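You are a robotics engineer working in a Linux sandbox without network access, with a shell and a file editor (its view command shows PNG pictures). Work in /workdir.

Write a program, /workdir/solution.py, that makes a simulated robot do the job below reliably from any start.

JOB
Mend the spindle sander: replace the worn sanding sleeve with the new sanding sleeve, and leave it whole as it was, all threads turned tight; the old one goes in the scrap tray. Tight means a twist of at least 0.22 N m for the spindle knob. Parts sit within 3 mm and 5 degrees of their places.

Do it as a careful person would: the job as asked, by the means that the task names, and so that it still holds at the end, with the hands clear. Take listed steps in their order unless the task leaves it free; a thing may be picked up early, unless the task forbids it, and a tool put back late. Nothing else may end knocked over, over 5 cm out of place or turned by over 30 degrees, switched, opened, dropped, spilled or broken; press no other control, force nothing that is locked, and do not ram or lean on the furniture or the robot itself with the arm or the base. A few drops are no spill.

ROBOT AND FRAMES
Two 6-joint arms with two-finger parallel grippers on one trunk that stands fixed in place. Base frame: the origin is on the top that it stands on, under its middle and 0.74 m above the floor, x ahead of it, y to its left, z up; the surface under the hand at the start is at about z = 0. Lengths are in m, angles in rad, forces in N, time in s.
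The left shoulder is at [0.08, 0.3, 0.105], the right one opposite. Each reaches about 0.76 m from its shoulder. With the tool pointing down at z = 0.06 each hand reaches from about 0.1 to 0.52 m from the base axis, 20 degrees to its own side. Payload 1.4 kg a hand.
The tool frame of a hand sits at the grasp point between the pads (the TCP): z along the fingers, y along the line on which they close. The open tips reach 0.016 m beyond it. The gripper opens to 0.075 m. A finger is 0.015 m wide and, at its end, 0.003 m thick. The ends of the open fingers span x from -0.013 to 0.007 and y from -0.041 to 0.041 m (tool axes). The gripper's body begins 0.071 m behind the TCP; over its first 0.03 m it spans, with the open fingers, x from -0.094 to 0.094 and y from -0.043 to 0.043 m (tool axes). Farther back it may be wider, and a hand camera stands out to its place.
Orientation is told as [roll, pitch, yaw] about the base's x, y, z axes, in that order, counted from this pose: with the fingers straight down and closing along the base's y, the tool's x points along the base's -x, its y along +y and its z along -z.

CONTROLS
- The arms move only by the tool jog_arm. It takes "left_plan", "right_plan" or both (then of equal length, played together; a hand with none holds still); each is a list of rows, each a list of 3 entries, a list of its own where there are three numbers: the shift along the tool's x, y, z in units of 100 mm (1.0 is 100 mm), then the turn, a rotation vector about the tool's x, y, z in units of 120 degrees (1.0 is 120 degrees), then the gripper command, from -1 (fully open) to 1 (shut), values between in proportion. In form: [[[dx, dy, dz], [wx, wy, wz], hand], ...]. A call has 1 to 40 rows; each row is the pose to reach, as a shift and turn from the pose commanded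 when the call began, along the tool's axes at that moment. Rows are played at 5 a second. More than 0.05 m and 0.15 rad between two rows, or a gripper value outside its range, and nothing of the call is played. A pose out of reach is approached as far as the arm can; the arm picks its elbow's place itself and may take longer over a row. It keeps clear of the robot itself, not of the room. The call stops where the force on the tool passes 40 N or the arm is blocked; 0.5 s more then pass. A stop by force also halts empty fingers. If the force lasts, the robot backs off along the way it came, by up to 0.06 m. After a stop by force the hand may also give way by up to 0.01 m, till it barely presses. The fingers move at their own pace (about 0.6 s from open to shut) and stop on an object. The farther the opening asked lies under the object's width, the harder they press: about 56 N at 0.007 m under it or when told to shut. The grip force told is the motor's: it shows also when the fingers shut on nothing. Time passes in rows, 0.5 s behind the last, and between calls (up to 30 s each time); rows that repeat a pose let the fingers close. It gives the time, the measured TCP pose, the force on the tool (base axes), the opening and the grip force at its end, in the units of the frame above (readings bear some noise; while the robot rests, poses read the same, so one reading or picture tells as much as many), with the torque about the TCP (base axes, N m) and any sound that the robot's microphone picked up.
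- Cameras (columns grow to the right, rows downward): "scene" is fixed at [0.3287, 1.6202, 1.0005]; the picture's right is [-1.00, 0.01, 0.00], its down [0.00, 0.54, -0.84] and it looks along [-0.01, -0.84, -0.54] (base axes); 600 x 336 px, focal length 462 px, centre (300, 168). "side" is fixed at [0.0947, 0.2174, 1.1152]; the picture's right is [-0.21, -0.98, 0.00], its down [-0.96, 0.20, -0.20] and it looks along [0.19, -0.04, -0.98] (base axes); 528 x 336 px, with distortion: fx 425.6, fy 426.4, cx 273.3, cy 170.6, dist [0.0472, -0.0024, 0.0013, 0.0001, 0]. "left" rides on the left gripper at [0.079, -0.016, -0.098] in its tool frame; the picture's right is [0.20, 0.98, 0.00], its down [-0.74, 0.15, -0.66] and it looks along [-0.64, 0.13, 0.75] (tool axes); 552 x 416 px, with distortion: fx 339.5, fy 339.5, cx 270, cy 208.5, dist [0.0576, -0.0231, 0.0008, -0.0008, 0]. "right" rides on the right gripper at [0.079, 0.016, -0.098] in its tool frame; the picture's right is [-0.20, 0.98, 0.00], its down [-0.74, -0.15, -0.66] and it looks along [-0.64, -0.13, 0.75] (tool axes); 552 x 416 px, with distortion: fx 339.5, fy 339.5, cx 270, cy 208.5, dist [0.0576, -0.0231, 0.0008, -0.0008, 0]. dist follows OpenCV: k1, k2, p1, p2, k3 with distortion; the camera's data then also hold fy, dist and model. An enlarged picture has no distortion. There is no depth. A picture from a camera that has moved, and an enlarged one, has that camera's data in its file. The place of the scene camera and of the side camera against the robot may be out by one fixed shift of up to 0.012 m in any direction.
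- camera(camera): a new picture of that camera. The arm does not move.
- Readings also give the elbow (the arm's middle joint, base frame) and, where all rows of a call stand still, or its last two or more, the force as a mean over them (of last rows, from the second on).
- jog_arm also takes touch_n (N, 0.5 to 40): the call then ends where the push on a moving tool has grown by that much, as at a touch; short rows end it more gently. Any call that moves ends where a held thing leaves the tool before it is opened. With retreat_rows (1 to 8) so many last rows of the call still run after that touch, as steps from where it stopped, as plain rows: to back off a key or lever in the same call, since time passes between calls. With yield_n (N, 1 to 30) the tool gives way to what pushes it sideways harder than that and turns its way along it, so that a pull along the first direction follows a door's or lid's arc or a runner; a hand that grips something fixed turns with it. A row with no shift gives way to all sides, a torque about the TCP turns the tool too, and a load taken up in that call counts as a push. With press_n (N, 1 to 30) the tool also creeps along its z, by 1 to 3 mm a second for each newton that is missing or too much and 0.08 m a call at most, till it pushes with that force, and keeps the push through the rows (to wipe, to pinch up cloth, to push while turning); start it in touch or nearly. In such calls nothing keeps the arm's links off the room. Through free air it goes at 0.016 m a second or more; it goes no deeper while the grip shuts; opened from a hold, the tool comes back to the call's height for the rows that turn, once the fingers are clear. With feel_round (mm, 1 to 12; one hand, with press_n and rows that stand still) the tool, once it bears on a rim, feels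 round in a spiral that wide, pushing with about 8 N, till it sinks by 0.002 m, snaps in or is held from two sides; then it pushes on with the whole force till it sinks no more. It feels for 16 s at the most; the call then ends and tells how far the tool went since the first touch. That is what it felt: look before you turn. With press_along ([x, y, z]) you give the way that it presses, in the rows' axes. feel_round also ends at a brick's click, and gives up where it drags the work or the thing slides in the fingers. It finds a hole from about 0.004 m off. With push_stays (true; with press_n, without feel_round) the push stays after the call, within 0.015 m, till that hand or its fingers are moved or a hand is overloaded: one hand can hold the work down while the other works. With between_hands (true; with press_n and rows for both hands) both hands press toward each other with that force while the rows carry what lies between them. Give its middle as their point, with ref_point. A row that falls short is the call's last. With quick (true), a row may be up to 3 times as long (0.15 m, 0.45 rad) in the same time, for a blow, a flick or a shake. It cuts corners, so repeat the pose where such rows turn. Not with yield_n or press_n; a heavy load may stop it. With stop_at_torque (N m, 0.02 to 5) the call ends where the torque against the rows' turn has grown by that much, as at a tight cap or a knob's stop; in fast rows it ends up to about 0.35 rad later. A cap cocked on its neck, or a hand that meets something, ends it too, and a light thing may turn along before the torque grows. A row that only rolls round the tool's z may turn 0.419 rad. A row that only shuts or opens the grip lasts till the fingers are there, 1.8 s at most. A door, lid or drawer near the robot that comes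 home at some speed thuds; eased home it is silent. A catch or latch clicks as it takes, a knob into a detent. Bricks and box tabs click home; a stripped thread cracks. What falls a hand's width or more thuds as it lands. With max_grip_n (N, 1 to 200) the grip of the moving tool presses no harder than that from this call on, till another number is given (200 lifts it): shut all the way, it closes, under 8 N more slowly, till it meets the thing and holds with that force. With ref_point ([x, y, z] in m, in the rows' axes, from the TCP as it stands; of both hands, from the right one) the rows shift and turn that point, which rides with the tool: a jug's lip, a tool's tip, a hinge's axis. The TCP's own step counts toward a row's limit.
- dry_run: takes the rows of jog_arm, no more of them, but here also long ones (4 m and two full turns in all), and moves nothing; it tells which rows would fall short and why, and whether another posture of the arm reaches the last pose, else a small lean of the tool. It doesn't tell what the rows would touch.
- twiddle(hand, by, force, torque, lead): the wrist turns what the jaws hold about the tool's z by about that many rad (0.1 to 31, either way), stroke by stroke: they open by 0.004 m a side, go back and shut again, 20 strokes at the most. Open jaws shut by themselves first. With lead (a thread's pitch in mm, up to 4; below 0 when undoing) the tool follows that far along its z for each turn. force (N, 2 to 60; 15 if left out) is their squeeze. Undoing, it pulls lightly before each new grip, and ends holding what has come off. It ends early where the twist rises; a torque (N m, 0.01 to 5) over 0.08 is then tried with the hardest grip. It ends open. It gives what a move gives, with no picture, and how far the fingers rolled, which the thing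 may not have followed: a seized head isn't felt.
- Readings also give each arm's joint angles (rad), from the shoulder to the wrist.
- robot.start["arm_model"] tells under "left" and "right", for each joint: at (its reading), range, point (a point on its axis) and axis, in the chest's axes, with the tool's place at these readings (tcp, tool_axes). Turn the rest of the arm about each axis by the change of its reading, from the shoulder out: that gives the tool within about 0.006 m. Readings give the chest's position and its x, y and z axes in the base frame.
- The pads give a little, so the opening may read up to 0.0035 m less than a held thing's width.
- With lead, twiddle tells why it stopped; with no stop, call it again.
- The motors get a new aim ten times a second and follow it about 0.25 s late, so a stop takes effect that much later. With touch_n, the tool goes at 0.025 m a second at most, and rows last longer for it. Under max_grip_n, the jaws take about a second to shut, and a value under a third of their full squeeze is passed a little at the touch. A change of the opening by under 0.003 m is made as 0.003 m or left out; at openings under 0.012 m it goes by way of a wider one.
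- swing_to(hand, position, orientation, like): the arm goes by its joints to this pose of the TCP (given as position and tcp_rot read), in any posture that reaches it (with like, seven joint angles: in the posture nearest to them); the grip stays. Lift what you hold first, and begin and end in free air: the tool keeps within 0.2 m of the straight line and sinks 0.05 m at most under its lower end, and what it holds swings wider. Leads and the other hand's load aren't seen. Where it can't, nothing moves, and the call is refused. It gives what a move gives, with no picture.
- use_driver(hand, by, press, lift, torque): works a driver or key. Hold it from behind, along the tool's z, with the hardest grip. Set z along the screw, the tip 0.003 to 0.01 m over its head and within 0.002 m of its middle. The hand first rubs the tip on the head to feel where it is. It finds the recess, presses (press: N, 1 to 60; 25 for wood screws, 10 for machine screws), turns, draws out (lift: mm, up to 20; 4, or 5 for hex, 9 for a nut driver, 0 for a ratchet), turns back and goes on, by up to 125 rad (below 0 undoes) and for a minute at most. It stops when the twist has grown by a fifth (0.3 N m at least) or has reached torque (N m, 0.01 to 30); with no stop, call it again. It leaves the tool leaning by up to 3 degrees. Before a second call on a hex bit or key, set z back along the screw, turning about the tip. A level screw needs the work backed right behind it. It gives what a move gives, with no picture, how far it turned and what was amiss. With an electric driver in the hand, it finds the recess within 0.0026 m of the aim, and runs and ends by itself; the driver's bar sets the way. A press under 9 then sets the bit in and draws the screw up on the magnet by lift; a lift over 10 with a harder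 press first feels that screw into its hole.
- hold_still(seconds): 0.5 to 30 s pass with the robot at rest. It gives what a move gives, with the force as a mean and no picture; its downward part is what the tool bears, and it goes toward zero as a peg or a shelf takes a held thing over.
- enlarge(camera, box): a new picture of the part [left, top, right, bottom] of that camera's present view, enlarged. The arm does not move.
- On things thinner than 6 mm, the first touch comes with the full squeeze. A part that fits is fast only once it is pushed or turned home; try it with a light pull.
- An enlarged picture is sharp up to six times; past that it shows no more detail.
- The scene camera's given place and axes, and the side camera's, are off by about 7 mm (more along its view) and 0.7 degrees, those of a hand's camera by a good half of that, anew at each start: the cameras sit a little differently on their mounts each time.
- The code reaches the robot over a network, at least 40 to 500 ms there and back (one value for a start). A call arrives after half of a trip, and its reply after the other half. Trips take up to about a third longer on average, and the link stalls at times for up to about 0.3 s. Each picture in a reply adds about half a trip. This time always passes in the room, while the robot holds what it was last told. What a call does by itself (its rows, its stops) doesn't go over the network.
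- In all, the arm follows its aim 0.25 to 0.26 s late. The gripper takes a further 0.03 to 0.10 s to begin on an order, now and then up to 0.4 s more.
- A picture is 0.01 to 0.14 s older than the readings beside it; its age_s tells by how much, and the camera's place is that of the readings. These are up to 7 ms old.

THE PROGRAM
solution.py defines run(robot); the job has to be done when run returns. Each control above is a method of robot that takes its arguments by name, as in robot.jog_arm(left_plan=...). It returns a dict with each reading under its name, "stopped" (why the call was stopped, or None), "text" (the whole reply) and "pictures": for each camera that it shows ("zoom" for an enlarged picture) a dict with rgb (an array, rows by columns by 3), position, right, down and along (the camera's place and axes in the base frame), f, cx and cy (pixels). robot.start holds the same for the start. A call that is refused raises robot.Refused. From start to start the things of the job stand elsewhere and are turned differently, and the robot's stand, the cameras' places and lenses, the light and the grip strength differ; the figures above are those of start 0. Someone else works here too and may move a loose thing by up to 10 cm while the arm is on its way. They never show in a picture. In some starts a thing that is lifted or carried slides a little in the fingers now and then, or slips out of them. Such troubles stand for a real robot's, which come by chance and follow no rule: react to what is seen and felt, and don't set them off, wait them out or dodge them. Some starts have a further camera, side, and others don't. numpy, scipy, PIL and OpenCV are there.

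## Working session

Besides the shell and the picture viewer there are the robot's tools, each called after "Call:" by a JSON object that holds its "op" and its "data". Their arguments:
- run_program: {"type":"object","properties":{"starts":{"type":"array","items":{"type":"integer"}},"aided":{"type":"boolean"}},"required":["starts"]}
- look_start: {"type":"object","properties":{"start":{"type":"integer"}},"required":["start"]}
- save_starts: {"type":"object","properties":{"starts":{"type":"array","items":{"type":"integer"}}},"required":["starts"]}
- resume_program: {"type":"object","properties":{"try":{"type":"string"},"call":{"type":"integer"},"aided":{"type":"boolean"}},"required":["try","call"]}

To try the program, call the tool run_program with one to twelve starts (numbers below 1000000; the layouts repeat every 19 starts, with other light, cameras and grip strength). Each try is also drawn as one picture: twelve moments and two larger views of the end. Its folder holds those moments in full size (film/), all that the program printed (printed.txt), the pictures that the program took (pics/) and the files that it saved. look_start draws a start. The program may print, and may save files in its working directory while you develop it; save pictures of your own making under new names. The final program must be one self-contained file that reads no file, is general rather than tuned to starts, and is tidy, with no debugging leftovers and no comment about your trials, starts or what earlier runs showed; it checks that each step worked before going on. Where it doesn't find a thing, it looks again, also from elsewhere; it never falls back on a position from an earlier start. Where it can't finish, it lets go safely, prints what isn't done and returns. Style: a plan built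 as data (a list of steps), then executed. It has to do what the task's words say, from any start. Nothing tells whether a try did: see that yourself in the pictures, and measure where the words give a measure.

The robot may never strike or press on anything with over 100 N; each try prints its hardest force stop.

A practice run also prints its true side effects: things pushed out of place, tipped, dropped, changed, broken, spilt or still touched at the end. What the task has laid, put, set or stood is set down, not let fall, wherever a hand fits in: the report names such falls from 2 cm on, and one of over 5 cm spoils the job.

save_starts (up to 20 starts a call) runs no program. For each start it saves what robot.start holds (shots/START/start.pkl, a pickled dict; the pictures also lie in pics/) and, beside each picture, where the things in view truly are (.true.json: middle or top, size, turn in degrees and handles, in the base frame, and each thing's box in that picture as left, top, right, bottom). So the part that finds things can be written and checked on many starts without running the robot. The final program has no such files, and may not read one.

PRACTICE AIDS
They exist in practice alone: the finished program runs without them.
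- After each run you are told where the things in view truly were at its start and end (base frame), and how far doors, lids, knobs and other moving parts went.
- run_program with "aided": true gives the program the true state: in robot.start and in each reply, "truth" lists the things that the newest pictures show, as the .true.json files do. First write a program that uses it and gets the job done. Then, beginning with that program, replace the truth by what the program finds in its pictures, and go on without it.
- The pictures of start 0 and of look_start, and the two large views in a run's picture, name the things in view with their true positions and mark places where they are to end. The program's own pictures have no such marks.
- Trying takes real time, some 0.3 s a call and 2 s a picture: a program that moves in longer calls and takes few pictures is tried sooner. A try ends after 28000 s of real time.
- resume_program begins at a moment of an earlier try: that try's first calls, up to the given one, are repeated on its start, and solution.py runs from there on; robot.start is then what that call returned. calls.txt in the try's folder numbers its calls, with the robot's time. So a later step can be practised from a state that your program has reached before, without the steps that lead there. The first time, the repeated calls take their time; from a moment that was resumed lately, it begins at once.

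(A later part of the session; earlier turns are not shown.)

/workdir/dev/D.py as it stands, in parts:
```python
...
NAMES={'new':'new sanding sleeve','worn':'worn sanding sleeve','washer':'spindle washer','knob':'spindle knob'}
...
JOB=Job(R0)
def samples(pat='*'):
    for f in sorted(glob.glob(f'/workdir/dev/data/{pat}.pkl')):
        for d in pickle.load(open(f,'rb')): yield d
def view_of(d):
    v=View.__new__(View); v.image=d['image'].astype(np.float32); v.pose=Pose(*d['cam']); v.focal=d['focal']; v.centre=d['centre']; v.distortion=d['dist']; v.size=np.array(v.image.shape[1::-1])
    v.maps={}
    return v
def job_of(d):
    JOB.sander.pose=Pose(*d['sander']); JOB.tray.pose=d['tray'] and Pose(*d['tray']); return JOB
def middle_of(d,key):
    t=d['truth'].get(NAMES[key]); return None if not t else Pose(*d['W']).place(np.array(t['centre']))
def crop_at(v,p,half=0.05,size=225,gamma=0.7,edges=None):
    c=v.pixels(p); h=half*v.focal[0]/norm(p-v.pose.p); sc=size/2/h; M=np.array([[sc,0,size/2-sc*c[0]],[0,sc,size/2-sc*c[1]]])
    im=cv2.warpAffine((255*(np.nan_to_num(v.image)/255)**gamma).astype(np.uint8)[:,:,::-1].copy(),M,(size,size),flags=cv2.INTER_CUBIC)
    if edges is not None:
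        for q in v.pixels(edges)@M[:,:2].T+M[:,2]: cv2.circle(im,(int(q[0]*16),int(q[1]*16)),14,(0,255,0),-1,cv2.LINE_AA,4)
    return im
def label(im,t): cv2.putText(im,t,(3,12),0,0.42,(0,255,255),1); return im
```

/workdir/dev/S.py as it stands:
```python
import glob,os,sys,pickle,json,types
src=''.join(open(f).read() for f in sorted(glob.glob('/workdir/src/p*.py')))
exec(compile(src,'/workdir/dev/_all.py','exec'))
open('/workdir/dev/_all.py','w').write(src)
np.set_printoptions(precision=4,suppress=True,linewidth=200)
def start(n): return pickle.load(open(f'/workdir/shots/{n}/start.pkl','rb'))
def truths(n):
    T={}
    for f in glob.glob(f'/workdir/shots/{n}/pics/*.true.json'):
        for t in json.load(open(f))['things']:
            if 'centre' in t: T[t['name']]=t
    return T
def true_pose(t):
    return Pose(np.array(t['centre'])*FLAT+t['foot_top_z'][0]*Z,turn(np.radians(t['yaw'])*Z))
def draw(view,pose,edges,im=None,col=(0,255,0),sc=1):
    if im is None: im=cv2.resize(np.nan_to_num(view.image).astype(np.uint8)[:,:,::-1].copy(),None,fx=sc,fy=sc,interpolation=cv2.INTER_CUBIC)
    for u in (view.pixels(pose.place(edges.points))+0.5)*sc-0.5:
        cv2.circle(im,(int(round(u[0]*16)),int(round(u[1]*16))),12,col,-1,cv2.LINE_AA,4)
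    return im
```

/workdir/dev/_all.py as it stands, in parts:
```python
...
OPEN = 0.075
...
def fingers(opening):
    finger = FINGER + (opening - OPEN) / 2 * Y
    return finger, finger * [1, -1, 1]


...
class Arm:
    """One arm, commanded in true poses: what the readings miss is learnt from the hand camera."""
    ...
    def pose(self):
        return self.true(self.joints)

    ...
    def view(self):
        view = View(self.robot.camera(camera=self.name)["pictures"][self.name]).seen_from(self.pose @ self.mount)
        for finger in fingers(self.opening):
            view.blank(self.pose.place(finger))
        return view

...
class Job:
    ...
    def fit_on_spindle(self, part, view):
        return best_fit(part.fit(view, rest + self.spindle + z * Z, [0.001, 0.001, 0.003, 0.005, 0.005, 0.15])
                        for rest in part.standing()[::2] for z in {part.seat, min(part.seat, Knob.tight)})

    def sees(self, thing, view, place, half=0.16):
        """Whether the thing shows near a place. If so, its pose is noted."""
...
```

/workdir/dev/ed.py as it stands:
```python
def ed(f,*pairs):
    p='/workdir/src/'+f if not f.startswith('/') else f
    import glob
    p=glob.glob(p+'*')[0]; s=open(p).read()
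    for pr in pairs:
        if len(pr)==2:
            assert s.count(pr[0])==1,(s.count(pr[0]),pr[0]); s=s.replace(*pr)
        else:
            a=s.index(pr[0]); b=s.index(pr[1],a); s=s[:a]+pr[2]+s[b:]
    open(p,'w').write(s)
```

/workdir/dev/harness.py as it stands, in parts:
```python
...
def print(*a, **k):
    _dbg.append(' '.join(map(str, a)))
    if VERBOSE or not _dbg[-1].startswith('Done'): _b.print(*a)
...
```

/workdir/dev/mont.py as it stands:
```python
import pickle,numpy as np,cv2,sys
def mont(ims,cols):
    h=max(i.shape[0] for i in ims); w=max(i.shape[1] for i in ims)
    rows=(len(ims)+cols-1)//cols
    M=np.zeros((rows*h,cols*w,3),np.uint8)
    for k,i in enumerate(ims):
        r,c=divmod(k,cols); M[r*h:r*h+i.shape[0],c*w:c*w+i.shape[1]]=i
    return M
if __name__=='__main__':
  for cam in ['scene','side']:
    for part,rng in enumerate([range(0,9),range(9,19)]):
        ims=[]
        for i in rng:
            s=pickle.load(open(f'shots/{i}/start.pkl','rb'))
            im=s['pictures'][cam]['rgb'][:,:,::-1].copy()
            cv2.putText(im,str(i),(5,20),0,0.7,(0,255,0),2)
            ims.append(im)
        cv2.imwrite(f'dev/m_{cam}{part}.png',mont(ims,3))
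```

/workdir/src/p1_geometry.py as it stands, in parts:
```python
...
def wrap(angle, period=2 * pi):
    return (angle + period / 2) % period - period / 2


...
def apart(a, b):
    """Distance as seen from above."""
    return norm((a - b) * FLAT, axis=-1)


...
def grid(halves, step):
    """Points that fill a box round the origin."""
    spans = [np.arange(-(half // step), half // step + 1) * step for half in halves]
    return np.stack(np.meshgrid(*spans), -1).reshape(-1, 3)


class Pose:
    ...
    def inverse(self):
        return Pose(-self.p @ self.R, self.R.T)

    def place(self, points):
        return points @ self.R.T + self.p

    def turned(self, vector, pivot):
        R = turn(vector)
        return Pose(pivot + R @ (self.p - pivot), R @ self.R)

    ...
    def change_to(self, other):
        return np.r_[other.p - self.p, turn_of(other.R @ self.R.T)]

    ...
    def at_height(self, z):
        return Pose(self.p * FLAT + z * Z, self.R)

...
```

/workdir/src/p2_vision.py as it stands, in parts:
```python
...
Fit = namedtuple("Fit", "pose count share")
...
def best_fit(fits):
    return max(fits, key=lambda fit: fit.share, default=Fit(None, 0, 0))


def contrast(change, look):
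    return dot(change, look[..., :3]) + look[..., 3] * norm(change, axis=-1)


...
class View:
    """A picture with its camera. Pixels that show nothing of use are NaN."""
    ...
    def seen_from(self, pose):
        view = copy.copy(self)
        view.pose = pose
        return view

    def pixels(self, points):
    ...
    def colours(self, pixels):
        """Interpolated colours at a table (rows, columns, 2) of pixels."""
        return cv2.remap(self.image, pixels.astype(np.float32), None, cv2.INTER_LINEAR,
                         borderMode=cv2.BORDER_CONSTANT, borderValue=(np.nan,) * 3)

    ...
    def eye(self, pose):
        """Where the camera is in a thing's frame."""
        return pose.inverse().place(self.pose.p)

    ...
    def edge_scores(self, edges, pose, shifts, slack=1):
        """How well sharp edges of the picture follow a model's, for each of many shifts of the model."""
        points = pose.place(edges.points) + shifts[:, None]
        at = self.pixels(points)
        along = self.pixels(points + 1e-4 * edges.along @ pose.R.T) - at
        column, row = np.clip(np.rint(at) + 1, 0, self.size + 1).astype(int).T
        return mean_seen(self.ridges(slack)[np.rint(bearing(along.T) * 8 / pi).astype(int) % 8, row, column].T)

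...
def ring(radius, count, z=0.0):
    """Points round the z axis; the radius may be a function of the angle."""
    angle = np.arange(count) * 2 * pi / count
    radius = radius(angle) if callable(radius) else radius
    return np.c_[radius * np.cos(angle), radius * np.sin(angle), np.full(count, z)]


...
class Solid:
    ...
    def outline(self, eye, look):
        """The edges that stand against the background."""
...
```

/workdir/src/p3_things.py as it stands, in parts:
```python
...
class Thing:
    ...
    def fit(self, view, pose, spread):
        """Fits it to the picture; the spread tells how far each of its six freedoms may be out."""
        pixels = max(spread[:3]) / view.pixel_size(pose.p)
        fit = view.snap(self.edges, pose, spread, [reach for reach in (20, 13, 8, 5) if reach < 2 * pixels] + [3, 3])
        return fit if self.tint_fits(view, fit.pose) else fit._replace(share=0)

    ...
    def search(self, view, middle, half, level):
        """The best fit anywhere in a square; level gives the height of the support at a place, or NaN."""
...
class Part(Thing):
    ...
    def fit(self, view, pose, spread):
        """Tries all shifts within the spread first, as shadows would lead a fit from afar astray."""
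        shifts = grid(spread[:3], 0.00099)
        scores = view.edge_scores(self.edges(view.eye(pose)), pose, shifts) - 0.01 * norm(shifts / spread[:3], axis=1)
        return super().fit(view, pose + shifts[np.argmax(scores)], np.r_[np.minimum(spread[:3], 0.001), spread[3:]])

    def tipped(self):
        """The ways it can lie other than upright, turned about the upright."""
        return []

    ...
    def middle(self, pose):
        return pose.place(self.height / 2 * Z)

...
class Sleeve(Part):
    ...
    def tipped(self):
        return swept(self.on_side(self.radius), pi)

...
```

```bash
cd /workdir/dev && cat t_search.py dump.py && ls data && python3 -c "
from S import *
T=truths(0)
for k,t in T.items(): print(k,t)
"
```

```text
from S import *
import time
things=dict(
 sander=Sander('sander',RED,((0.2,2),(-0.5,0.2))),
 new=Sleeve('new sanding sleeve',RED,((0.2,2),(-0.5,0.1))),
 tray=Tray('scrap tray',YELLOW,((0,0.45),(-2,-0.42))))
for n in eval(sys.argv[1]):
    s=start(n); T=truths(n); line=f'{n:2d}'
    for k,th in things.items():
        t=T.get(th.name if k!='sander' else 'spindle knob'); P=true_pose(t).at_height(0)
        if k=='sander': P=P.turned(pi/2*Z,P.p)
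        for c in('scene','side'):
            v=View(s['pictures'][c]); t0=time.time()
            f=th.search(v,np.array([0.3,0,0]),0.7,lambda p:0)
            e=P.change_to(f.pose)
            line+=f' | {k[:3]} {f.share:.2f} {norm(e[:3])*1e3:4.0f} {np.degrees(wrap(e[5],2*pi if k=="sander" else pi))*(k!="new"):4.0f} {th.tint_fits(v,f.pose) and th.seen[k=="tray"]:5.2f}'
    print(line,flush=True)
"""replay a run offline with its own solution.py and dump hand views with truth"""
import sys,pickle,os,numpy as np
def dump(run):
    g={'__name__':'sol'}
    exec(compile(open(f'/workdir/runs/{run}/solution.py').read(),f'/workdir/runs/{run}/solution.py','exec'),g)
    g['REPLAY'],g['UPTO']=run,10**6; g['print']=lambda *a,**k:None
    out=[]; Job=g['Job']; look=Job.look; Pose=g['Pose']
    def hook(job,arm):
        v=look(job,arm); bot=job.robot
        t=[t for t in bot.start.get('truth',[]) if t['name'] in ('spindle knob','spindle washer','worn sanding sleeve')]
        if t and job.sander.pose is not None and len(arm.sightings)>2:
            T=Pose(np.array(t[0]['centre'])*g['FLAT'],g['turn'](np.radians(t[0]['yaw']+90)*g['Z'])); W=job.sander.pose@T.inverse()
            out.append(dict(run=run,n=len(bot.log)-1,arm=arm.name,image=v.image.astype(np.float16),cam=(v.pose.p,v.pose.R),focal=v.focal,centre=v.centre,dist=v.distortion,
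              W=(W.p,W.R),truth=dict(bot.fresh),sander=(job.sander.pose.p,job.sander.pose.R),tray=job.tray.pose and (job.tray.pose.p,job.tray.pose.R),
              load=arm.load and arm.load.name,tool=(arm.pose.p,arm.pose.R),hold=(arm.hold.p,arm.hold.R),opening=arm.opening))
        return v
    Job.look=hook
    try: g['run'](None)
    except SystemExit: pass
    os.makedirs('/workdir/dev/data',exist_ok=True)
    pickle.dump(out,open(f'/workdir/dev/data/{run}.pkl','wb')); print(run,len(out))
for r in sys.argv[1:]: dump(os.path.basename(r))
022_start0.pkl
022_start1.pkl
022_start12.pkl
022_start14.pkl
022_start15.pkl
022_start18.pkl
022_start2.pkl
022_start3.pkl
022_start4.pkl
022_start5.pkl
022_start6.pkl
022_start7.pkl
new sanding sleeve {'name': 'new sanding sleeve', 'centre': [0.196, -0.067, 0.025], 'size': [0.044, 0.044, 0.051], 'yaw': 96.0, 'tilt': 0, 'foot_top_z': [0.0, 0.051]}
spindle washer {'name': 'spindle washer', 'centre': [0.27, 0.165, 0.061], 'size': [0.047, 0.047, 0.004], 'yaw': -90.0, 'tilt': 0, 'foot_top_z': [0.059, 0.063]}
spindle knob {'name': 'spindle knob', 'centre': [0.27, 0.165, 0.077], 'size': [0.04, 0.04, 0.028], 'yaw': -90.0, 'tilt': 0, 'foot_top_z': [0.063, 0.091]}
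worn sanding sleeve {'name': 'worn sanding sleeve', 'centre': [0.27, 0.165, 0.033], 'size': [0.044, 0.044, 0.051], 'yaw': -90.0, 'tilt': 0, 'foot_top_z': [0.008, 0.059]}
wide sanding sleeve {'name': 'wide sanding sleeve', 'centre': [0.36, -0.175, 0.025], 'size': [0.057, 0.057, 0.051], 'yaw': -90.0, 'tilt': 0, 'foot_top_z': [0.0, 0.051]}
scrap tray {'name': 'scrap tray', 'centre': [0.371, 0.467, 0.02], 'size': [0.17, 0.14, 0.04], 'yaw': -59.0, 'tilt': 0, 'foot_top_z': [0.0, 0.04], 'box': [407, -3, 555, 250]}
spindle sander leaflet {'name': 'spindle sander leaflet', 'centre': [0.668, 0.226, 0.133], 'size': [0.42, 0.193, 0.265], 'yaw': -99.0, 'tilt': 0, 'foot_top_z': [0.0, 0.265], 'box': [-17, 202, 355, 425]}
cherry shelf bracket {'name': 'cherry shelf bracket', 'centre': [0.694, -0.265, 0.01], 'size': [0.12, 0.1, 0.019], 'yaw': -104.0, 'tilt': 0, 'foot_top_z': [0.0, 0.019]}
maple shelf bracket {'name': 'maple shelf bracket', 'centre': [0.698, 0.583, 0.01], 'size': [0.12, 0.1, 0.019], 'yaw': -82.0, 'tilt': 0, 'foot_top_z': [0.0, 0.019]}
```

```bash
cd /workdir/dev && export OPENBLAS_NUM_THREADS=1 && cat > t_search.py <<'EOF'
from D import *
import time
res={}
for n in eval(sys.argv[1]):
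    s=start(n); T=truths(n); line=f'{n:2d}'; j=JOB
    vs={c:View(s['pictures'][c]) for c in ('scene','side')}
    j.sander.pose=j.tray.pose=None
    for k,name in (('sander','spindle knob'),('tray','scrap tray'),('new','new sanding sleeve')):
        th=getattr(j,k); t=T.get(name)
        if t is None: continue
        P=true_pose(t).at_height(0)
        if k=='sander': P=P.turned(pi/2*Z,P.p)
        for c,v in vs.items():
            t0=time.time()
            f=j.search(th,v,0.3*X,0.7)
            e=P.change_to(f.pose) if f.pose else np.ones(6)
            line+=f' | {k[:3]} {f.share:.2f} {norm(e[:3])*1e3:4.0f} {np.degrees(wrap(e[5],2*pi if k=="sander" else pi))*(k!="new"):4.0f} {time.time()-t0:.1f}s'
        th.pose=P
    print(line,flush=True)
EOF
(python3 t_search.py "range(0,10)" > a.txt 2>&1 &) ; python3 t_search.py "range(10,20)" > b.txt 2>&1; sleep 5; cat a.txt b.txt
```

```text
 0 | san 0.90   27    0 0.5s | san 0.82   11   -0 0.6s | tra 1.00   19    0 1.2s | tra 0.75   14   -0 1.1s | new 0.89   20   -0 0.3s | new 0.95   10    0 0.4s
 1 | san 0.81   16    0 0.7s | san 0.95   11   -0 0.5s | tra 0.89   16    1 1.0s | tra 0.74   11   -0 1.1s | new 0.98   33    0 0.5s | new 0.96   10    0 0.3s
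 2 | san 0.90   22    0 0.7s | san 0.97    5    0 0.5s | tra 0.90   16    0 1.0s | tra 0.71    5   -1 1.3s | new 0.73   16    0 0.5s | new 0.89    4    0 0.3s
 3 | san 0.66   20   -0 0.6s | san 0.99    9    0 0.6s | tra 1.00   21    0 1.0s | tra 0.78    8    0 1.2s | new 0.77   14    0 0.3s | new 0.95   10    0 0.4s
 4 | san 0.63   23   -0 0.6s | san 0.53    8   -0 0.5s | tra 0.88   22   -1 1.1s | tra 1.00    6   -0 1.2s | new 0.98   25   -0 0.4s | new 0.53  663   -0 0.3s
 5 | san 0.94    7    1 0.6s | san 0.95    7    0 0.5s | tra 0.96    5    1 1.1s | tra 0.75    8    1 1.2s | new 0.95   10   -0 0.4s | new 0.94    7   -0 0.3s
 6 | san 0.92   15   -0 0.6s | san 0.93   17   -0 0.5s | tra 0.00  960  -52 1.1s | tra 0.78   13   -2 1.2s | new 0.96   21    0 0.4s | new 0.94   16    0 0.3s
 7 | san 0.89   15   -0 0.6s | san 1.00   14   -0 0.6s | tra 0.89   19   -0 1.1s | tra 0.00  320   25 1.2s | new 0.96   19   -0 0.4s | new 0.94   16   -0 0.4s
 8 | san 0.87   14   -0 0.5s | san 0.99   15   -0 0.6s | tra 0.41   53   -1 1.2s | tra 0.95   13   -1 1.1s | new 0.96    9   -0 0.4s | new 0.95   15   -0 0.4s
 9 | san 0.67   16    0 0.5s | san 0.99   12    0 0.5s | tra 0.65   12    1 1.1s | tra 0.95   12   -1 1.2s | new 0.99   20   -0 0.4s | new 0.91    9   -0 0.3s
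10 | san 0.43   16    0 0.6s | san 0.97    6    0 0.6s | tra 0.50   11    0 1.1s | tra 0.87    3    0 1.2s | new 0.96   12    0 0.4s | new 0.90    5    0 0.3s
11 | san 0.95    8    0 0.6s | san 0.72    9    0 0.5s | tra 0.96    9   -1 1.3s | tra 0.96   10    1 1.2s | new 0.96    3    0 0.3s | new 0.96    8    0 0.3s
12 | san 0.94   20   -1 0.7s | san 0.91   11   -0 0.5s | tra 0.96   14   -0 1.0s | tra 0.95    8   -0 1.1s | new 0.95   27    0 0.5s | new 0.98    8    0 0.3s
13 | san 0.46   27    1 0.6s | san 0.99   11    0 0.6s | tra 0.95   17    0 1.2s | tra 1.00   11   -1 1.0s | new 0.95   17    0 0.4s | new 0.97    9    0 0.4s
14 | san 0.89   21   -0 0.5s | san 0.98    6    0 0.6s | tra 0.75   22    1 1.1s | tra 0.69    2    1 1.1s | new 0.98   31    0 0.3s | new 0.94    2    0 0.4s
15 | san 0.83   27   -0 0.5s | san 0.99    6    0 0.5s | tra 0.68   39  -85 1.1s | tra 0.86    5    1 1.1s | new 0.00  259   -0 0.3s | new 0.94    5   -0 0.3s
16 | san 0.90   17    0 0.5s | san 1.00   12   -0 0.6s | tra 0.71    4    0 1.1s | tra 0.77   12    0 1.0s | new 0.94    6   -0 0.3s | new 0.98   12   -0 0.4s
17 | san 0.85   22   -0 0.5s | san 0.99   11    0 0.6s | tra 0.55   18    1 1.1s | tra 0.67   10    0 1.1s | new 0.96   19   -0 0.3s | new 0.95    6   -0 0.4s
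18 | san 0.94   14    0 0.5s | san 0.95    6   -0 0.6s | tra 0.56   15    1 1.1s | tra 0.76    8   -0 1.1s | new 0.96   17    0 0.3s | new 0.97    5    0 0.4s
19 | san 0.83   13   -0 0.6s | san 0.67   16   -1 0.5s | tra 0.98   17   -0 1.1s | tra 0.96   13   -0 1.2s | new 0.00   15    0 0.3s | new 0.94   14    0 0.3s
```

```bash
cd /workdir/dev && export OPENBLAS_NUM_THREADS=1 && (python3 t_search.py "range(20,40)" > a.txt 2>&1 &) ; python3 t_search.py "range(40,59)" > b.txt 2>&1; sleep 8; cat a.txt b.txt | sed 's/ [0-9.]*s//g'
```

```text
20 |an 0.96    8   -0 |an 0.99   11    0 | tra 0.66    8   -1 | tra 0.91   13    1 | new 0.97    6    0 | new 0.94   10    0
21 |an 0.54   23    0 |an 0.99   13   -0 | tra 0.97   13    2 | tra 0.69   31   90 | new 0.95   20    0 | new 0.92   12    0
22 |an 0.76   30    1 |an 1.00    7    0 | tra 0.81   31    1 | tra 0.83    9    0 | new 0.95   39    0 | new 0.96    6    0
23 |an 0.87   11   -0 |an 0.99   15   -0 | tra 0.74    8   -1 | tra 0.80   15   -1 | new 0.96   11   -0 | new 0.93   15   -0
24 |an 0.77   11    0 |an 0.96    8    0 | tra 0.95   12    0 | tra 0.87    9    0 | new 1.00   10   -0 | new 0.93    7   -0
25 |an 0.57   25   -0 |an 0.95   14   -0 | tra 0.91   26   -0 | tra 0.82   14   -0 | new 0.43  110    0 | new 0.95   13    0
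26 |an 0.94   14   -0 |an 0.83   11   -0 | tra 0.88   19   -1 | tra 0.54    9    1 | new 0.96   16   -0 | new 0.95    5   -0
27 |an 0.85    3    0 |an 0.99    6    0 | tra 0.50   12    0 | tra 0.93    5   -0 | new 0.96    4   -0 | new 0.94    4   -0
28 |an 0.68   14    1 |an 1.00    7    0 | tra 0.99   18   -1 | tra 0.71    4   -1 | new 0.99   10   -0 | new 0.95    6   -0
29 |an 0.45    6    0 |an 0.98   10    0 | tra 0.46   86  -42 | tra 0.84    7    1 | new 0.98    9    0 | new 0.94    9    0
30 |an 0.93    8    0 |an 1.00   12    0 | tra 0.79   10    1 | tra 0.62    4    1 | new 0.98    6    0 | new 0.90    4    0
31 |an 0.92   10   -0 |an 0.92    6    0 | tra 0.93   10   -0 | tra 1.00    4    0 | new 0.97   10    0 | new 0.93    7    0
32 |an 0.84    3   -0 |an 0.99   14    0 | tra 0.77    8   -0 | tra 0.98   17    0 | new 0.96    7    0 | new 0.98   13    0
33 |an 0.94    8   -0 |an 0.99   10    0 | tra 0.00  367   52 | tra 0.87   12    1 | new 0.99    7    0 | new 0.97    8    0
34 |an 0.93   21   -0 |an 1.00   14    0 | tra 0.54   17   -3 | tra 0.88   14    1 | new 0.98   21   -0 | new 0.90   12   -0
35 |an 0.88    6   -1 |an 0.98    8    0 | tra 0.75    2   -1 | tra 0.90    7   -0 | new 0.97    6   -0 | new 0.95    2   -0
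36 |an 0.72   20    0 |an 0.99    7   -0 | tra 0.85   15    1 | tra 0.92    7    0 | new 0.97   20   -0 | new 0.00    9   -0
37 |an 0.95   18   -1 |an 0.98    6   -0 | tra 0.52   24   -2 | tra 0.98    8   -0 | new 0.98   19    0 | new 0.94    4    0
38 |an 0.79   23   -0 |an 0.80   13    0 | tra 0.99   14    0 | tra 0.87   12    0 | new 0.00  206    0 | new 0.96   14    0
39 |an 0.72   14    0 |an 0.98    9   -0 | tra 0.93   16    0 | tra 0.67   12   -0 | new 0.95   15    0 | new 0.95    9    0
40 |an 0.84   35   -1 |an 0.97   12    0 | tra 0.98   22   -1 | tra 0.77   12   -0 | new 0.86   26    0 | new 0.87    9    0
41 |an 0.70   21    0 |an 0.99   10   -0 | tra 0.98   29    0 | tra 0.76    8    0 | new 0.69   23    0 | new 0.97   11    0
42 |an 0.71   21   -0 |an 0.98    7    0 | tra 0.97   19    1 | tra 0.78    7   -0 | new 0.91   28   -0 | new 0.97    7   -0
43 |an 0.80   20   -0 |an 0.94   21   -0 | tra 0.58   22    0 | tra 0.89   21   -0 | new 0.95   17   -0 | new 0.94   16   -0
44 |an 0.89   21    0 |an 0.94   14    0 | tra 0.61   11    0 | tra 0.96   14   -0 | new 0.90   13    0 | new 0.88   13    0
45 |an 0.92    8    0 |an 0.73   10   -0 | tra 0.91    5   -0 | tra 0.64    8   -1 | new 0.98    3   -0 | new 0.95    9   -0
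46 |an 0.71   12    0 |an 0.97    7    0 | tra 0.78    5   -0 | tra 0.84   10   -1 | new 0.94    8   -0 | new 0.94    5   -0
47 |an 0.80   10    0 |an 0.95   13   -0 | tra 0.98   11   -1 | tra 0.00  547  -75 | new 0.85   11   -0 | new 0.96   13   -0
48 |an 0.78   21    1 |an 0.98   19   -0 | tra 0.96   21    0 | tra 0.82   19   -0 | new 0.80   23    0 | new 0.93   14    0
49 |an 0.95   15   -0 |an 0.78    7   -0 | tra 0.96   11   -0 | tra 0.70    7   -0 | new 0.86   22    0 | new 0.97    4    0
50 |an 0.68   25   -0 |an 0.88    7   -0 | tra 0.90   19    0 | tra 1.00    6   -1 | new 0.96   24    0 | new 0.95    7    0
51 |an 0.70    9   -1 |an 0.99   11   -0 | tra 0.50    9   -0 | tra 0.77   11   -1 | new 0.96    6    0 | new 0.96   14    0
52 |an 0.95    5    1 |an 1.00   10   -0 | tra 0.00   59   53 | tra 0.83   11   -0 | new 0.97    6    0 | new 0.95   10    0
53 |an 0.84   14   -0 |an 0.97   10   -0 | tra 0.62   21   -1 | tra 0.86    9    1 | new 0.86   22   -0 | new 0.87   12   -0
54 |an 0.94   11   -0 |an 0.99   12   -1 | tra 0.63   11   -1 | tra 0.95   10   -0 | new 0.98   15   -0 | new 0.92   12   -0
55 |an 0.87   13    0 |an 0.96    8    0 | tra 0.52    5    1 | tra 0.60    6   -4 | new 0.96   10   -0 | new 0.98    7   -0
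56 |an 0.94   27   -0 |an 0.98   13   -0 | tra 0.72   24    2 | tra 0.97   15   -0 | new 0.99   29    0 | new 0.90    9    0
57 |an 0.92   22    1 |an 0.93   19    0 | tra 0.88   25    1 | tra 0.74   16   -1 | new 0.98   13    0 | new 0.95   12    0
58 |an 0.88    8   -0 |an 0.99    9   -0 | tra 0.68    6    2 | tra 0.82    6   -1 | new 0.94    8    0 | new 0.93    8    0
```

```bash
cd /workdir/dev && export OPENBLAS_NUM_THREADS=1 && cat > t_tint.py <<'EOF'
from D import *
ims=[]
def tint(self, view, pose):
    edges = self.body.outline(view.eye(pose), self.look)
    inside = [edges.points - depth * edges.outward for depth in (0.001, 0.003, 0.006)]
    tones = view.tones(pose.place(np.concatenate(inside)))
    tones = tones[np.isfinite(tones[:, 0])]
    if len(tones) < 20: return None
    red, green, blue = np.median(tones[np.argsort(-contrast(tones, self.look))[:len(tones) // 3]], axis=0)
    return round(red-green,2),round(blue-green,2)
for n,c,k in [(19,'scene','new'),(36,'side','new'),(38,'scene','new'),(15,'scene','new'),(25,'scene','new'),(4,'side','new'),(52,'scene','tray'),(33,'scene','tray'),(6,'scene','tray'),(7,'side','tray'),(47,'side','tray'),(29,'scene','tray')]:
    s=start(n); T=truths(n); v=View(s['pictures'][c]); th=getattr(JOB,k)
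    t=T[{'new':'new sanding sleeve','tray':'scrap tray'}[k]]; P=true_pose(t).at_height(0)
    f=th.search(v,P.p,0.03,lambda p:0)
    print(n,c,k,f.share,f.pose and tint(th,v,f.pose))
    ims.append(label(crop_at(v,P.p,0.16,260,1),f'{n} {c} {k}'))
cv2.imwrite('v.png',mont(ims,6))
EOF
python3 t_tint.py
```

```text
19 scene new 0.9817534760161714 (np.float32(1.11), np.float32(-0.56))
36 side new 0 (np.float32(0.38), np.float32(-0.2))
38 scene new 0.49753957324557835 (np.float32(0.53), np.float32(-0.35))
15 scene new 0.43201329157902646 (np.float32(0.63), np.float32(-0.44))
25 scene new 0.2574523819817437 (np.float32(0.9), np.float32(-0.35))
4 side new 0.23478886816236708 (np.float32(0.54), np.float32(-0.14))
52 scene tray 0.4413951237996419 (np.float32(0.26), np.float32(-1.05))
33 scene tray 0 (np.float32(0.11), np.float32(-0.32))
6 scene tray 0.41245788998074 (np.float32(0.27), np.float32(-1.18))
7 side tray 0.5483058293660482 (np.float32(0.15), np.float32(-0.53))
47 side tray 0.41894683131465205 (np.float32(0.24), np.float32(-0.78))
29 scene tray 0.35872575971815324 (np.float32(0.23), np.float32(-0.77))
```

View /workdir/dev/v.png

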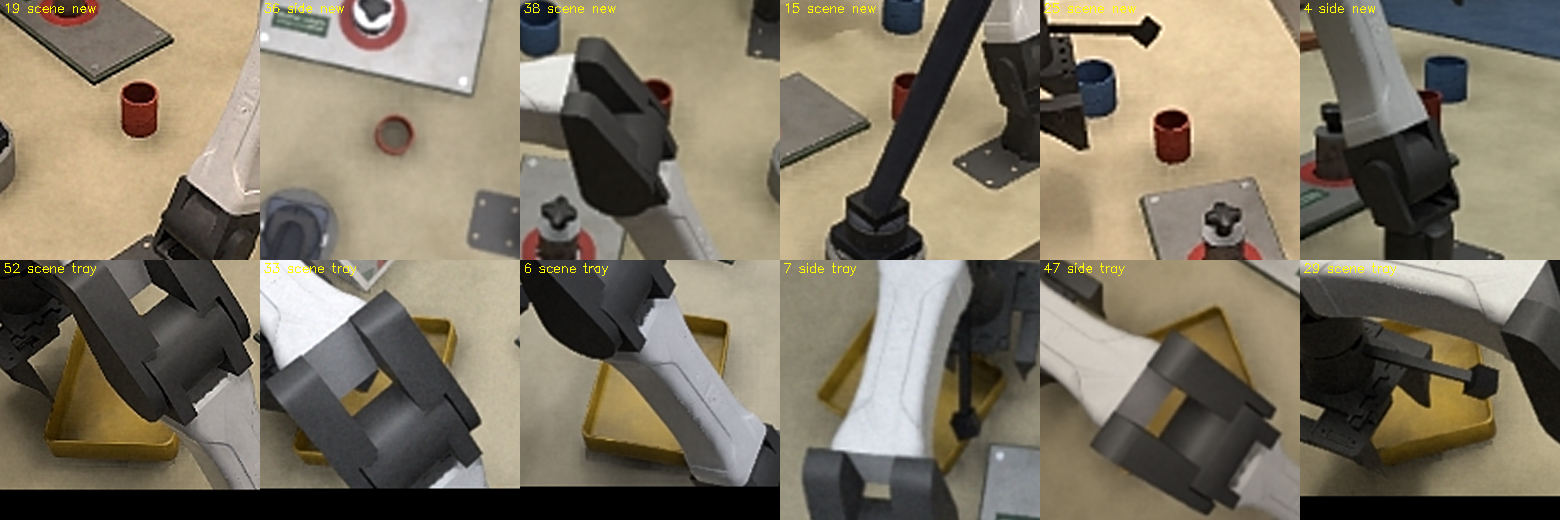

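```bash
cd /workdir/dev && export OPENBLAS_NUM_THREADS=1 && cat > t_spin.py <<'EOF'
from D import *
import time
res={}
ims=[]
for d in samples(sys.argv[1]):
    v=view_of(d); j=job_of(d)
    if norm(v.pose.p-j.spindle)>0.33: continue
    c=v.colours(v.pixels(j.spindle+0.06*Z+ring(0.02,16))[None])[0]
    if np.isfinite(c[:,0]).mean()<0.5: continue
    on={k:(middle_of(d,k) is not None and apart(middle_of(d,k),j.spindle)<0.006 and d['load']!=getattr(j,k).name) for k in NAMES}
    if d['load']: continue
    state=''.join(k[0].upper() if k!='worn' else 'O' for k in NAMES if on[k])
    for k in NAMES:
        th=getattr(j,k); f=j.fit_on_spindle(th,v)
        res.setdefault((k,on[k],state),[]).append(f.share)
for k in sorted(res): print(k,len(res[k]),np.percentile(res[k],[0,5,50,95,100]).round(2))
EOF
cat > t_hold.py <<'EOF'
from D import *
res={}; ims=[]
rng=np.random.default_rng(0)
for d in samples(sys.argv[1]):
    if not d['load']: continue
    k=[k for k in NAMES if getattr(JOB,k).name==d['load']][0]; th=getattr(JOB,k)
    v=view_of(d); j=job_of(d); tool=Pose(*d['tool']); hold=Pose(*d['hold'])
    v=v.seen_from(tool.inverse()@v.pose)
    m=middle_of(d,k)
    if m is None: continue
    m=tool.inverse().place(m)
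    spread=eval(sys.argv[2])
    for off in (0,1):
        h0=hold+rng.uniform(-1,1,3)*[0.008,0,0.008]*off
        f=th.fit(v,h0,spread); e=th.middle(f.pose)-m
        res.setdefault((k,off),[]).append((f.share,*e*1e3))
        if (f.share<0.7 or norm(e)>0.005) and len(ims)<32: ims.append(label(crop_at(v,m,0.05,edges=f.pose.place(th.edges(v.eye(f.pose)).points)),f"{d['run'][9:]} {d['n']} {k} {off} {f.share:.2f} {norm(e)*1e3:.0f}"))
for k in sorted(res):
    r=np.array(res[k]); print(k,len(r),np.percentile(r[:,0],[0,5,50,100]).round(2),r[:,1:].mean(0).round(1),r[:,1:].std(0).round(1),abs(r[:,1:]).max(0).round(1))
if ims: cv2.imwrite('v.png',mont(ims,8))
EOF
(python3 t_spin.py '*' > a.txt 2>&1 &); time python3 t_hold.py '*' "[0.012,0.001,0.012,0.02,0.08,0.02]"; sleep 60; cat a.txt
```

```text
('knob', 0) 14 [0.57 0.59 0.72 0.82] [ 0.8 -0.   1. ] [0.4 0.5 0.5] [1.5 0.8 1.9]
('knob', 1) 14 [0.54 0.58 0.72 0.82] [ 0.6 -0.   1.1] [0.6 0.5 0.7] [1.4 0.9 3. ]
('new', 0) 6 [0.71 0.71 0.73 0.76] [-0.1 -0.2  0.3] [0.2 0.2 0.3] [0.4 0.6 0.8]
('new', 1) 6 [0.71 0.71 0.73 0.76] [-0.1 -0.3  0.3] [0.3 0.2 0.3] [0.5 0.6 0.7]
('washer', 0) 10 [0.68 0.69 0.86 0.88] [ 0.8 -0.   0.3] [0.8 0.3 0.7] [2.4 0.5 1.6]
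('washer', 1) 10 [0.68 0.69 0.86 0.88] [ 0.9 -0.   0.2] [1.  0.3 0.9] [2.5 0.5 1.5]
('worn', 0) 12 [0.74 0.74 0.75 0.78] [0.9 3.8 1.2] [0.7 2.7 1.1] [1.8 9.3 2.4]
('worn', 1) 12 [0.74 0.74 0.76 0.79] [0.9 3.8 1.2] [0.7 2.7 1.1] [1.8 9.3 2.4]
('knob', np.False_, 'N') 26 [0.15 0.15 0.22 0.35 0.37]
('knob', np.False_, 'NW') 7 [0.19 0.21 0.28 0.33 0.35]
('knob', np.False_, 'O') 25 [0.13 0.14 0.19 0.26 0.34]
('knob', np.False_, 'OW') 38 [0.1  0.13 0.22 0.31 0.36]
('knob', True, 'NWK') 39 [0.39 0.4  0.72 0.83 0.86]
('knob', True, 'OWK') 177 [0.33 0.4  0.81 0.97 0.98]
('new', np.False_, 'O') 25 [0. 0. 0. 0. 0.]
('new', np.False_, 'OW') 38 [0.   0.   0.   0.49 0.55]
('new', np.False_, 'OWK') 177 [0.   0.   0.   0.   0.51]
('new', True, 'N') 26 [0.62 0.73 0.91 0.96 0.97]
('new', True, 'NW') 7 [0.44 0.44 0.46 0.55 0.57]
('new', True, 'NWK') 39 [0.42 0.43 0.46 0.52 0.54]
('washer', np.False_, 'N') 26 [0.29 0.36 0.45 0.57 0.6 ]
('washer', np.False_, 'O') 25 [0.39 0.41 0.46 0.54 0.57]
('washer', True, 'NW') 7 [0.56 0.62 0.79 0.86 0.86]
('washer', True, 'NWK') 39 [0.47 0.48 0.52 0.61 0.71]
('washer', True, 'OW') 38 [0.57 0.67 0.76 0.84 0.92]
('washer', True, 'OWK') 177 [0.39 0.43 0.51 0.59 0.69]
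('worn', np.False_, 'N') 26 [0. 0. 0. 0. 0.]
('worn', np.False_, 'NW') 7 [0. 0. 0. 0. 0.]
('worn', np.False_, 'NWK') 39 [0. 0. 0. 0. 0.]
('worn', True, 'O') 25 [0.82 0.82 0.88 0.95 0.96]
('worn', True, 'OW') 38 [0.37 0.39 0.47 0.52 0.55]
('worn', True, 'OWK') 177 [0.31 0.43 0.48 0.54 0.59]
real	0m4.913s
user	0m4.227s
sys	0m0.573s
```

```bash
cd /workdir/dev && export OPENBLAS_NUM_THREADS=1 && cat > t_spin2.py <<'EOF'
from D import *
ims=[]; k=sys.argv[1]; low=float(sys.argv[2]); S=[]
for d in samples('*'):
    if d['load']: continue
    j=job_of(d); m=middle_of(d,k)
    if m is None or apart(m,j.spindle)>0.006: continue
    if k!='knob':
        mk=middle_of(d,'knob')
        if mk is not None and apart(mk,j.spindle)<0.01: continue
        mk=middle_of(d,'washer')
        if k!='washer' and mk is not None and apart(mk,j.spindle)<0.01: continue
    v=view_of(d)
    if norm(v.pose.p-j.spindle)>0.33: continue
    c=v.colours(v.pixels(j.spindle+0.06*Z+ring(0.02,16))[None])[0]
    if np.isfinite(c[:,0]).mean()<0.5: continue
    th=getattr(j,k); f=j.fit_on_spindle(th,v); e=th.middle(f.pose)-m
    S.append((f.share,*e*1e3))
    if f.share<low and len(ims)<32: ims.append(label(crop_at(v,m,0.04,edges=f.pose.place(th.edges(v.eye(f.pose)).points)),f"{d['run'][9:]} {d['n']} {f.share:.2f} {e[2]*1e3:.0f} z{m[2]*1e3:.0f}"))
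S=np.array(S); print(len(S),np.percentile(S[:,0],[0,2,5,20,50]).round(2),S[:,1:].mean(0).round(1),S[:,1:].std(0).round(1))
if ims: cv2.imwrite('v.png',mont(ims,8))
EOF
python3 t_spin2.py knob 0.6
```

```text
216 [0.33 0.39 0.4  0.48 0.78] [-0.1  0.1 -1.6] [0.6 0.7 1.7]
```

View /workdir/dev/v.png

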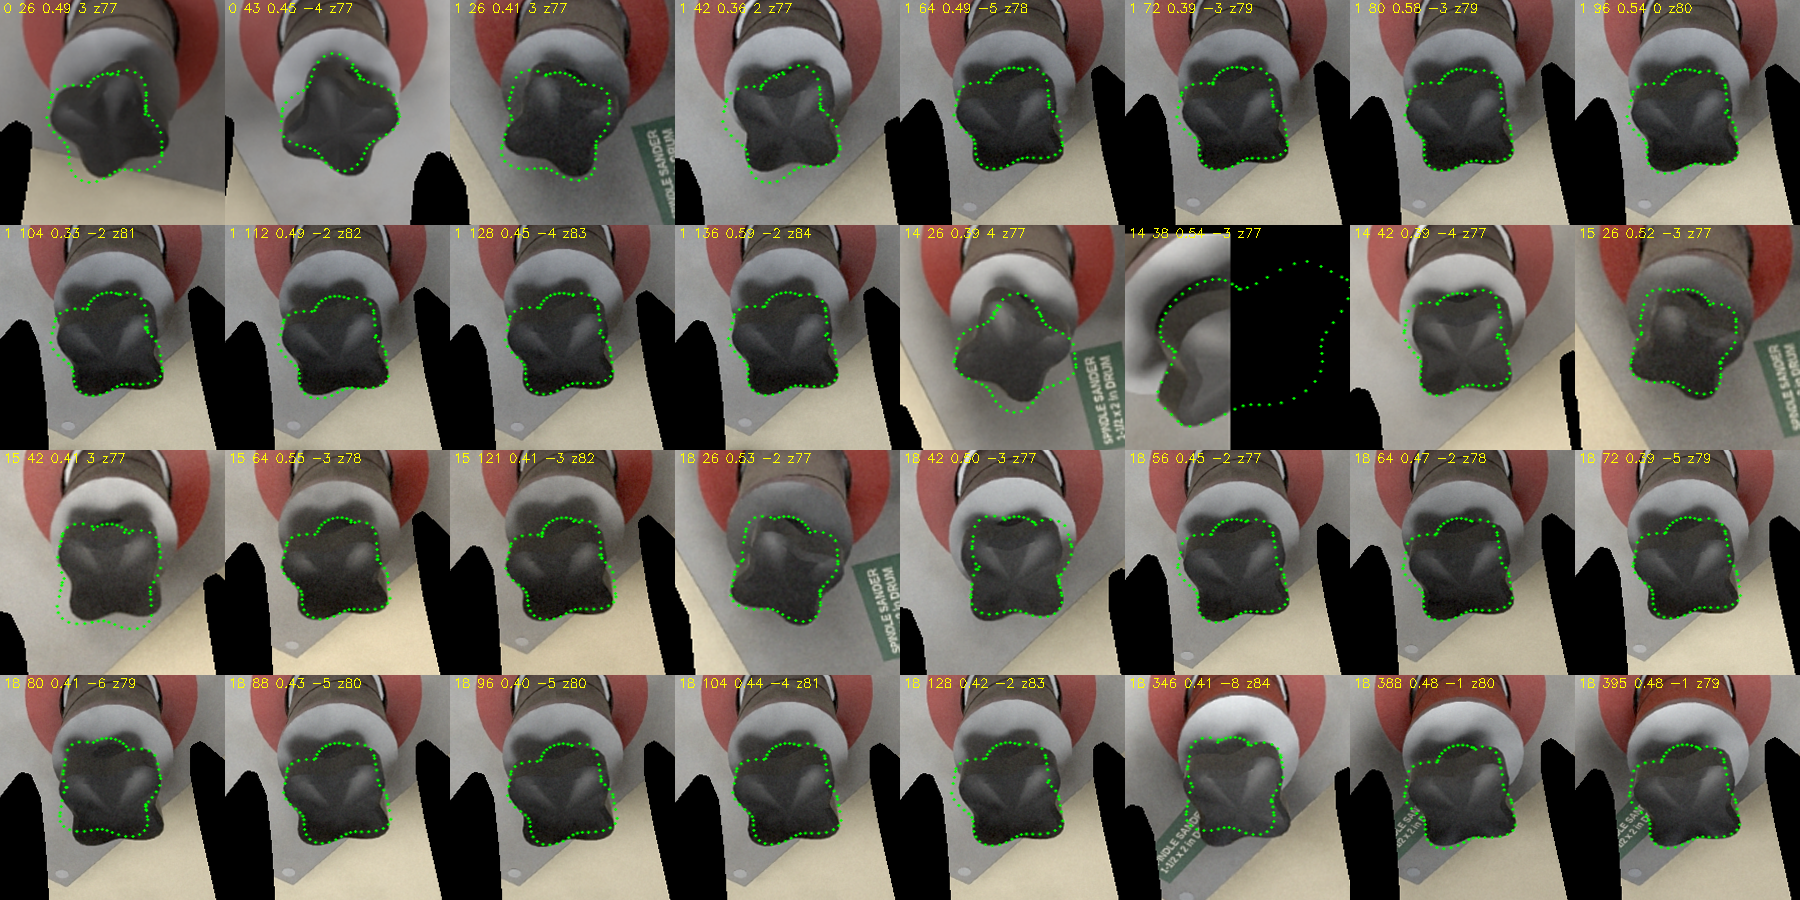

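```bash
cd /workdir/dev && export OPENBLAS_NUM_THREADS=1 && python3 - <<'EOF'
from ed import ed
ed('p3',('''        """Tries all shifts within the spread first''','''    def tipped(self):
        """The ways''','''        """Tries all turns and shifts within the spread first, as shadows would lead a fit from afar astray."""
        shifts, starts = grid(spread[:3], 0.00099), []
        for change in grid(spread[3:], 0.12):
            start = pose.turned(change, self.middle(pose))
            scores = view.edge_scores(self.edges(view.eye(start)), start, shifts)
            scores -= 0.01 * (norm(shifts / spread[:3], axis=1) + norm(change / spread[3:]))
            starts.append(Fit(start + shifts[np.argmax(scores)], 0, scores.max()))
        return super().fit(view, best_fit(starts).pose, np.minimum(spread, np.repeat([0.001, 0.06], 3)))

'''))
ed('p5',('''        return best_fit(part.fit(view, rest + self.spindle''','''    def sees(''','''        if part is self.knob:
            return part.fit(view, Pose(self.spindle + 0.067 * Z), [0.001, 0.001, 0.006, 0.005, 0.005, 0.85])
        return part.fit(view, Pose(self.spindle + part.seat * Z), [0.001, 0.001, 0.002, 0.005, 0.005, 0.005])

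'''),
('((0.4, 3), (-0.6, 0.1))','((0.35, 3), (-0.9, 0.1))'))
EOF
time python3 t_spin2.py knob 0.65; cp v.png v1.png; python3 t_spin2.py washer 0.7; cp v.png v2.png;  python3 t_spin2.py new 0.8; python3 t_spin2.py worn 0.8
```

```text
216 [0.52 0.71 0.72 0.78 0.84] [-0.2  0.3 -1. ] [0.3 0.5 0.5]
45 [0.56 0.58 0.64 0.72 0.76] [-0.2 -0.2 -0.2] [0.3 0.4 0.5]
26 [0.67 0.7  0.74 0.82 0.93] [ 0.3 -0.  -0.2] [0.5 0.4 0.5]
25 [0.8  0.81 0.82 0.83 0.88] [0.1 0.1 0. ] [0.2 0.1 0.3]
real	0m14.514s
user	0m13.740s
sys	0m0.756s
```

View /workdir/dev/v1.png

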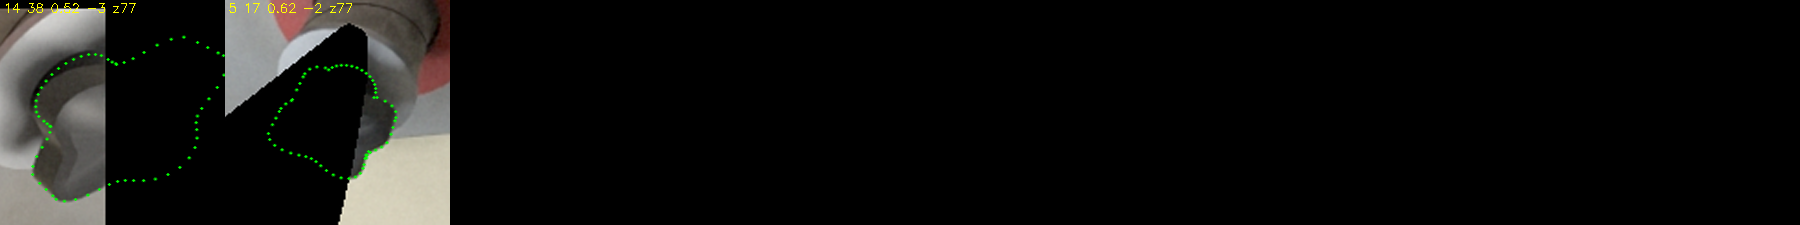

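View /workdir/dev/v2.png

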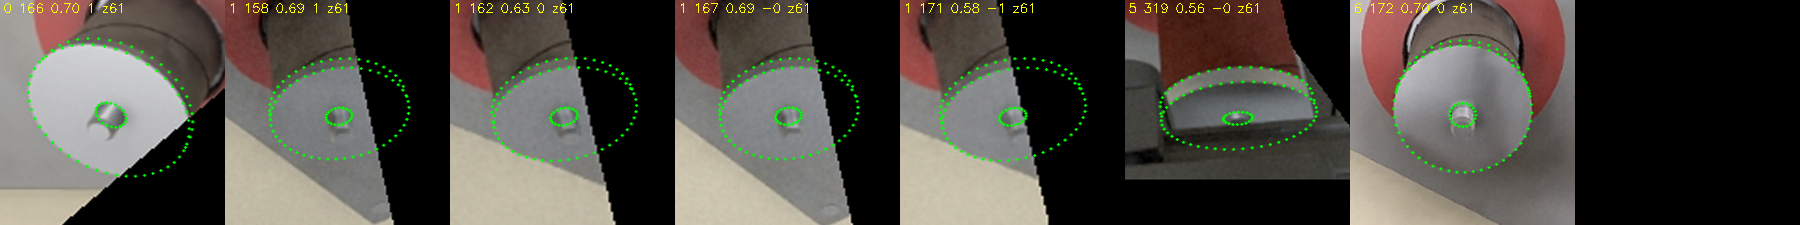

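```bash
cd /workdir/dev && export OPENBLAS_NUM_THREADS=1 && cat > t_palm.py <<'EOF'
from D import *
ims=[]
for n in (0,3,7):
    class R: Refused=RuntimeError; start=start(n)
    for name in ('left','right'):
        a=Arm(R,name); v=View(R.start['pictures'][name]).seen_from(a.mount)
        im=(255*(v.image/255)**0.6).astype(np.uint8)[:,:,::-1].copy()
        for P in eval(sys.argv[1]):
            q=v.pixels(np.array(P)/1000); cv2.polylines(im,[np.round(q).astype(np.int32)],False,(0,255,0),1)
        for f in fingers(OPEN): cv2.polylines(im,[np.round(v.pixels(f)).astype(np.int32)],False,(0,0,255),1)
        ims.append(im)
cv2.imwrite('v.png',np.vstack([np.hstack(ims[0:3]),np.hstack(ims[3:6])]))
EOF
python3 t_palm.py "[[(20,y,-60) for y in range(-70,71,10)],[(10,y,-60) for y in range(-70,71,10)]]"
```

```text
(no output)
```

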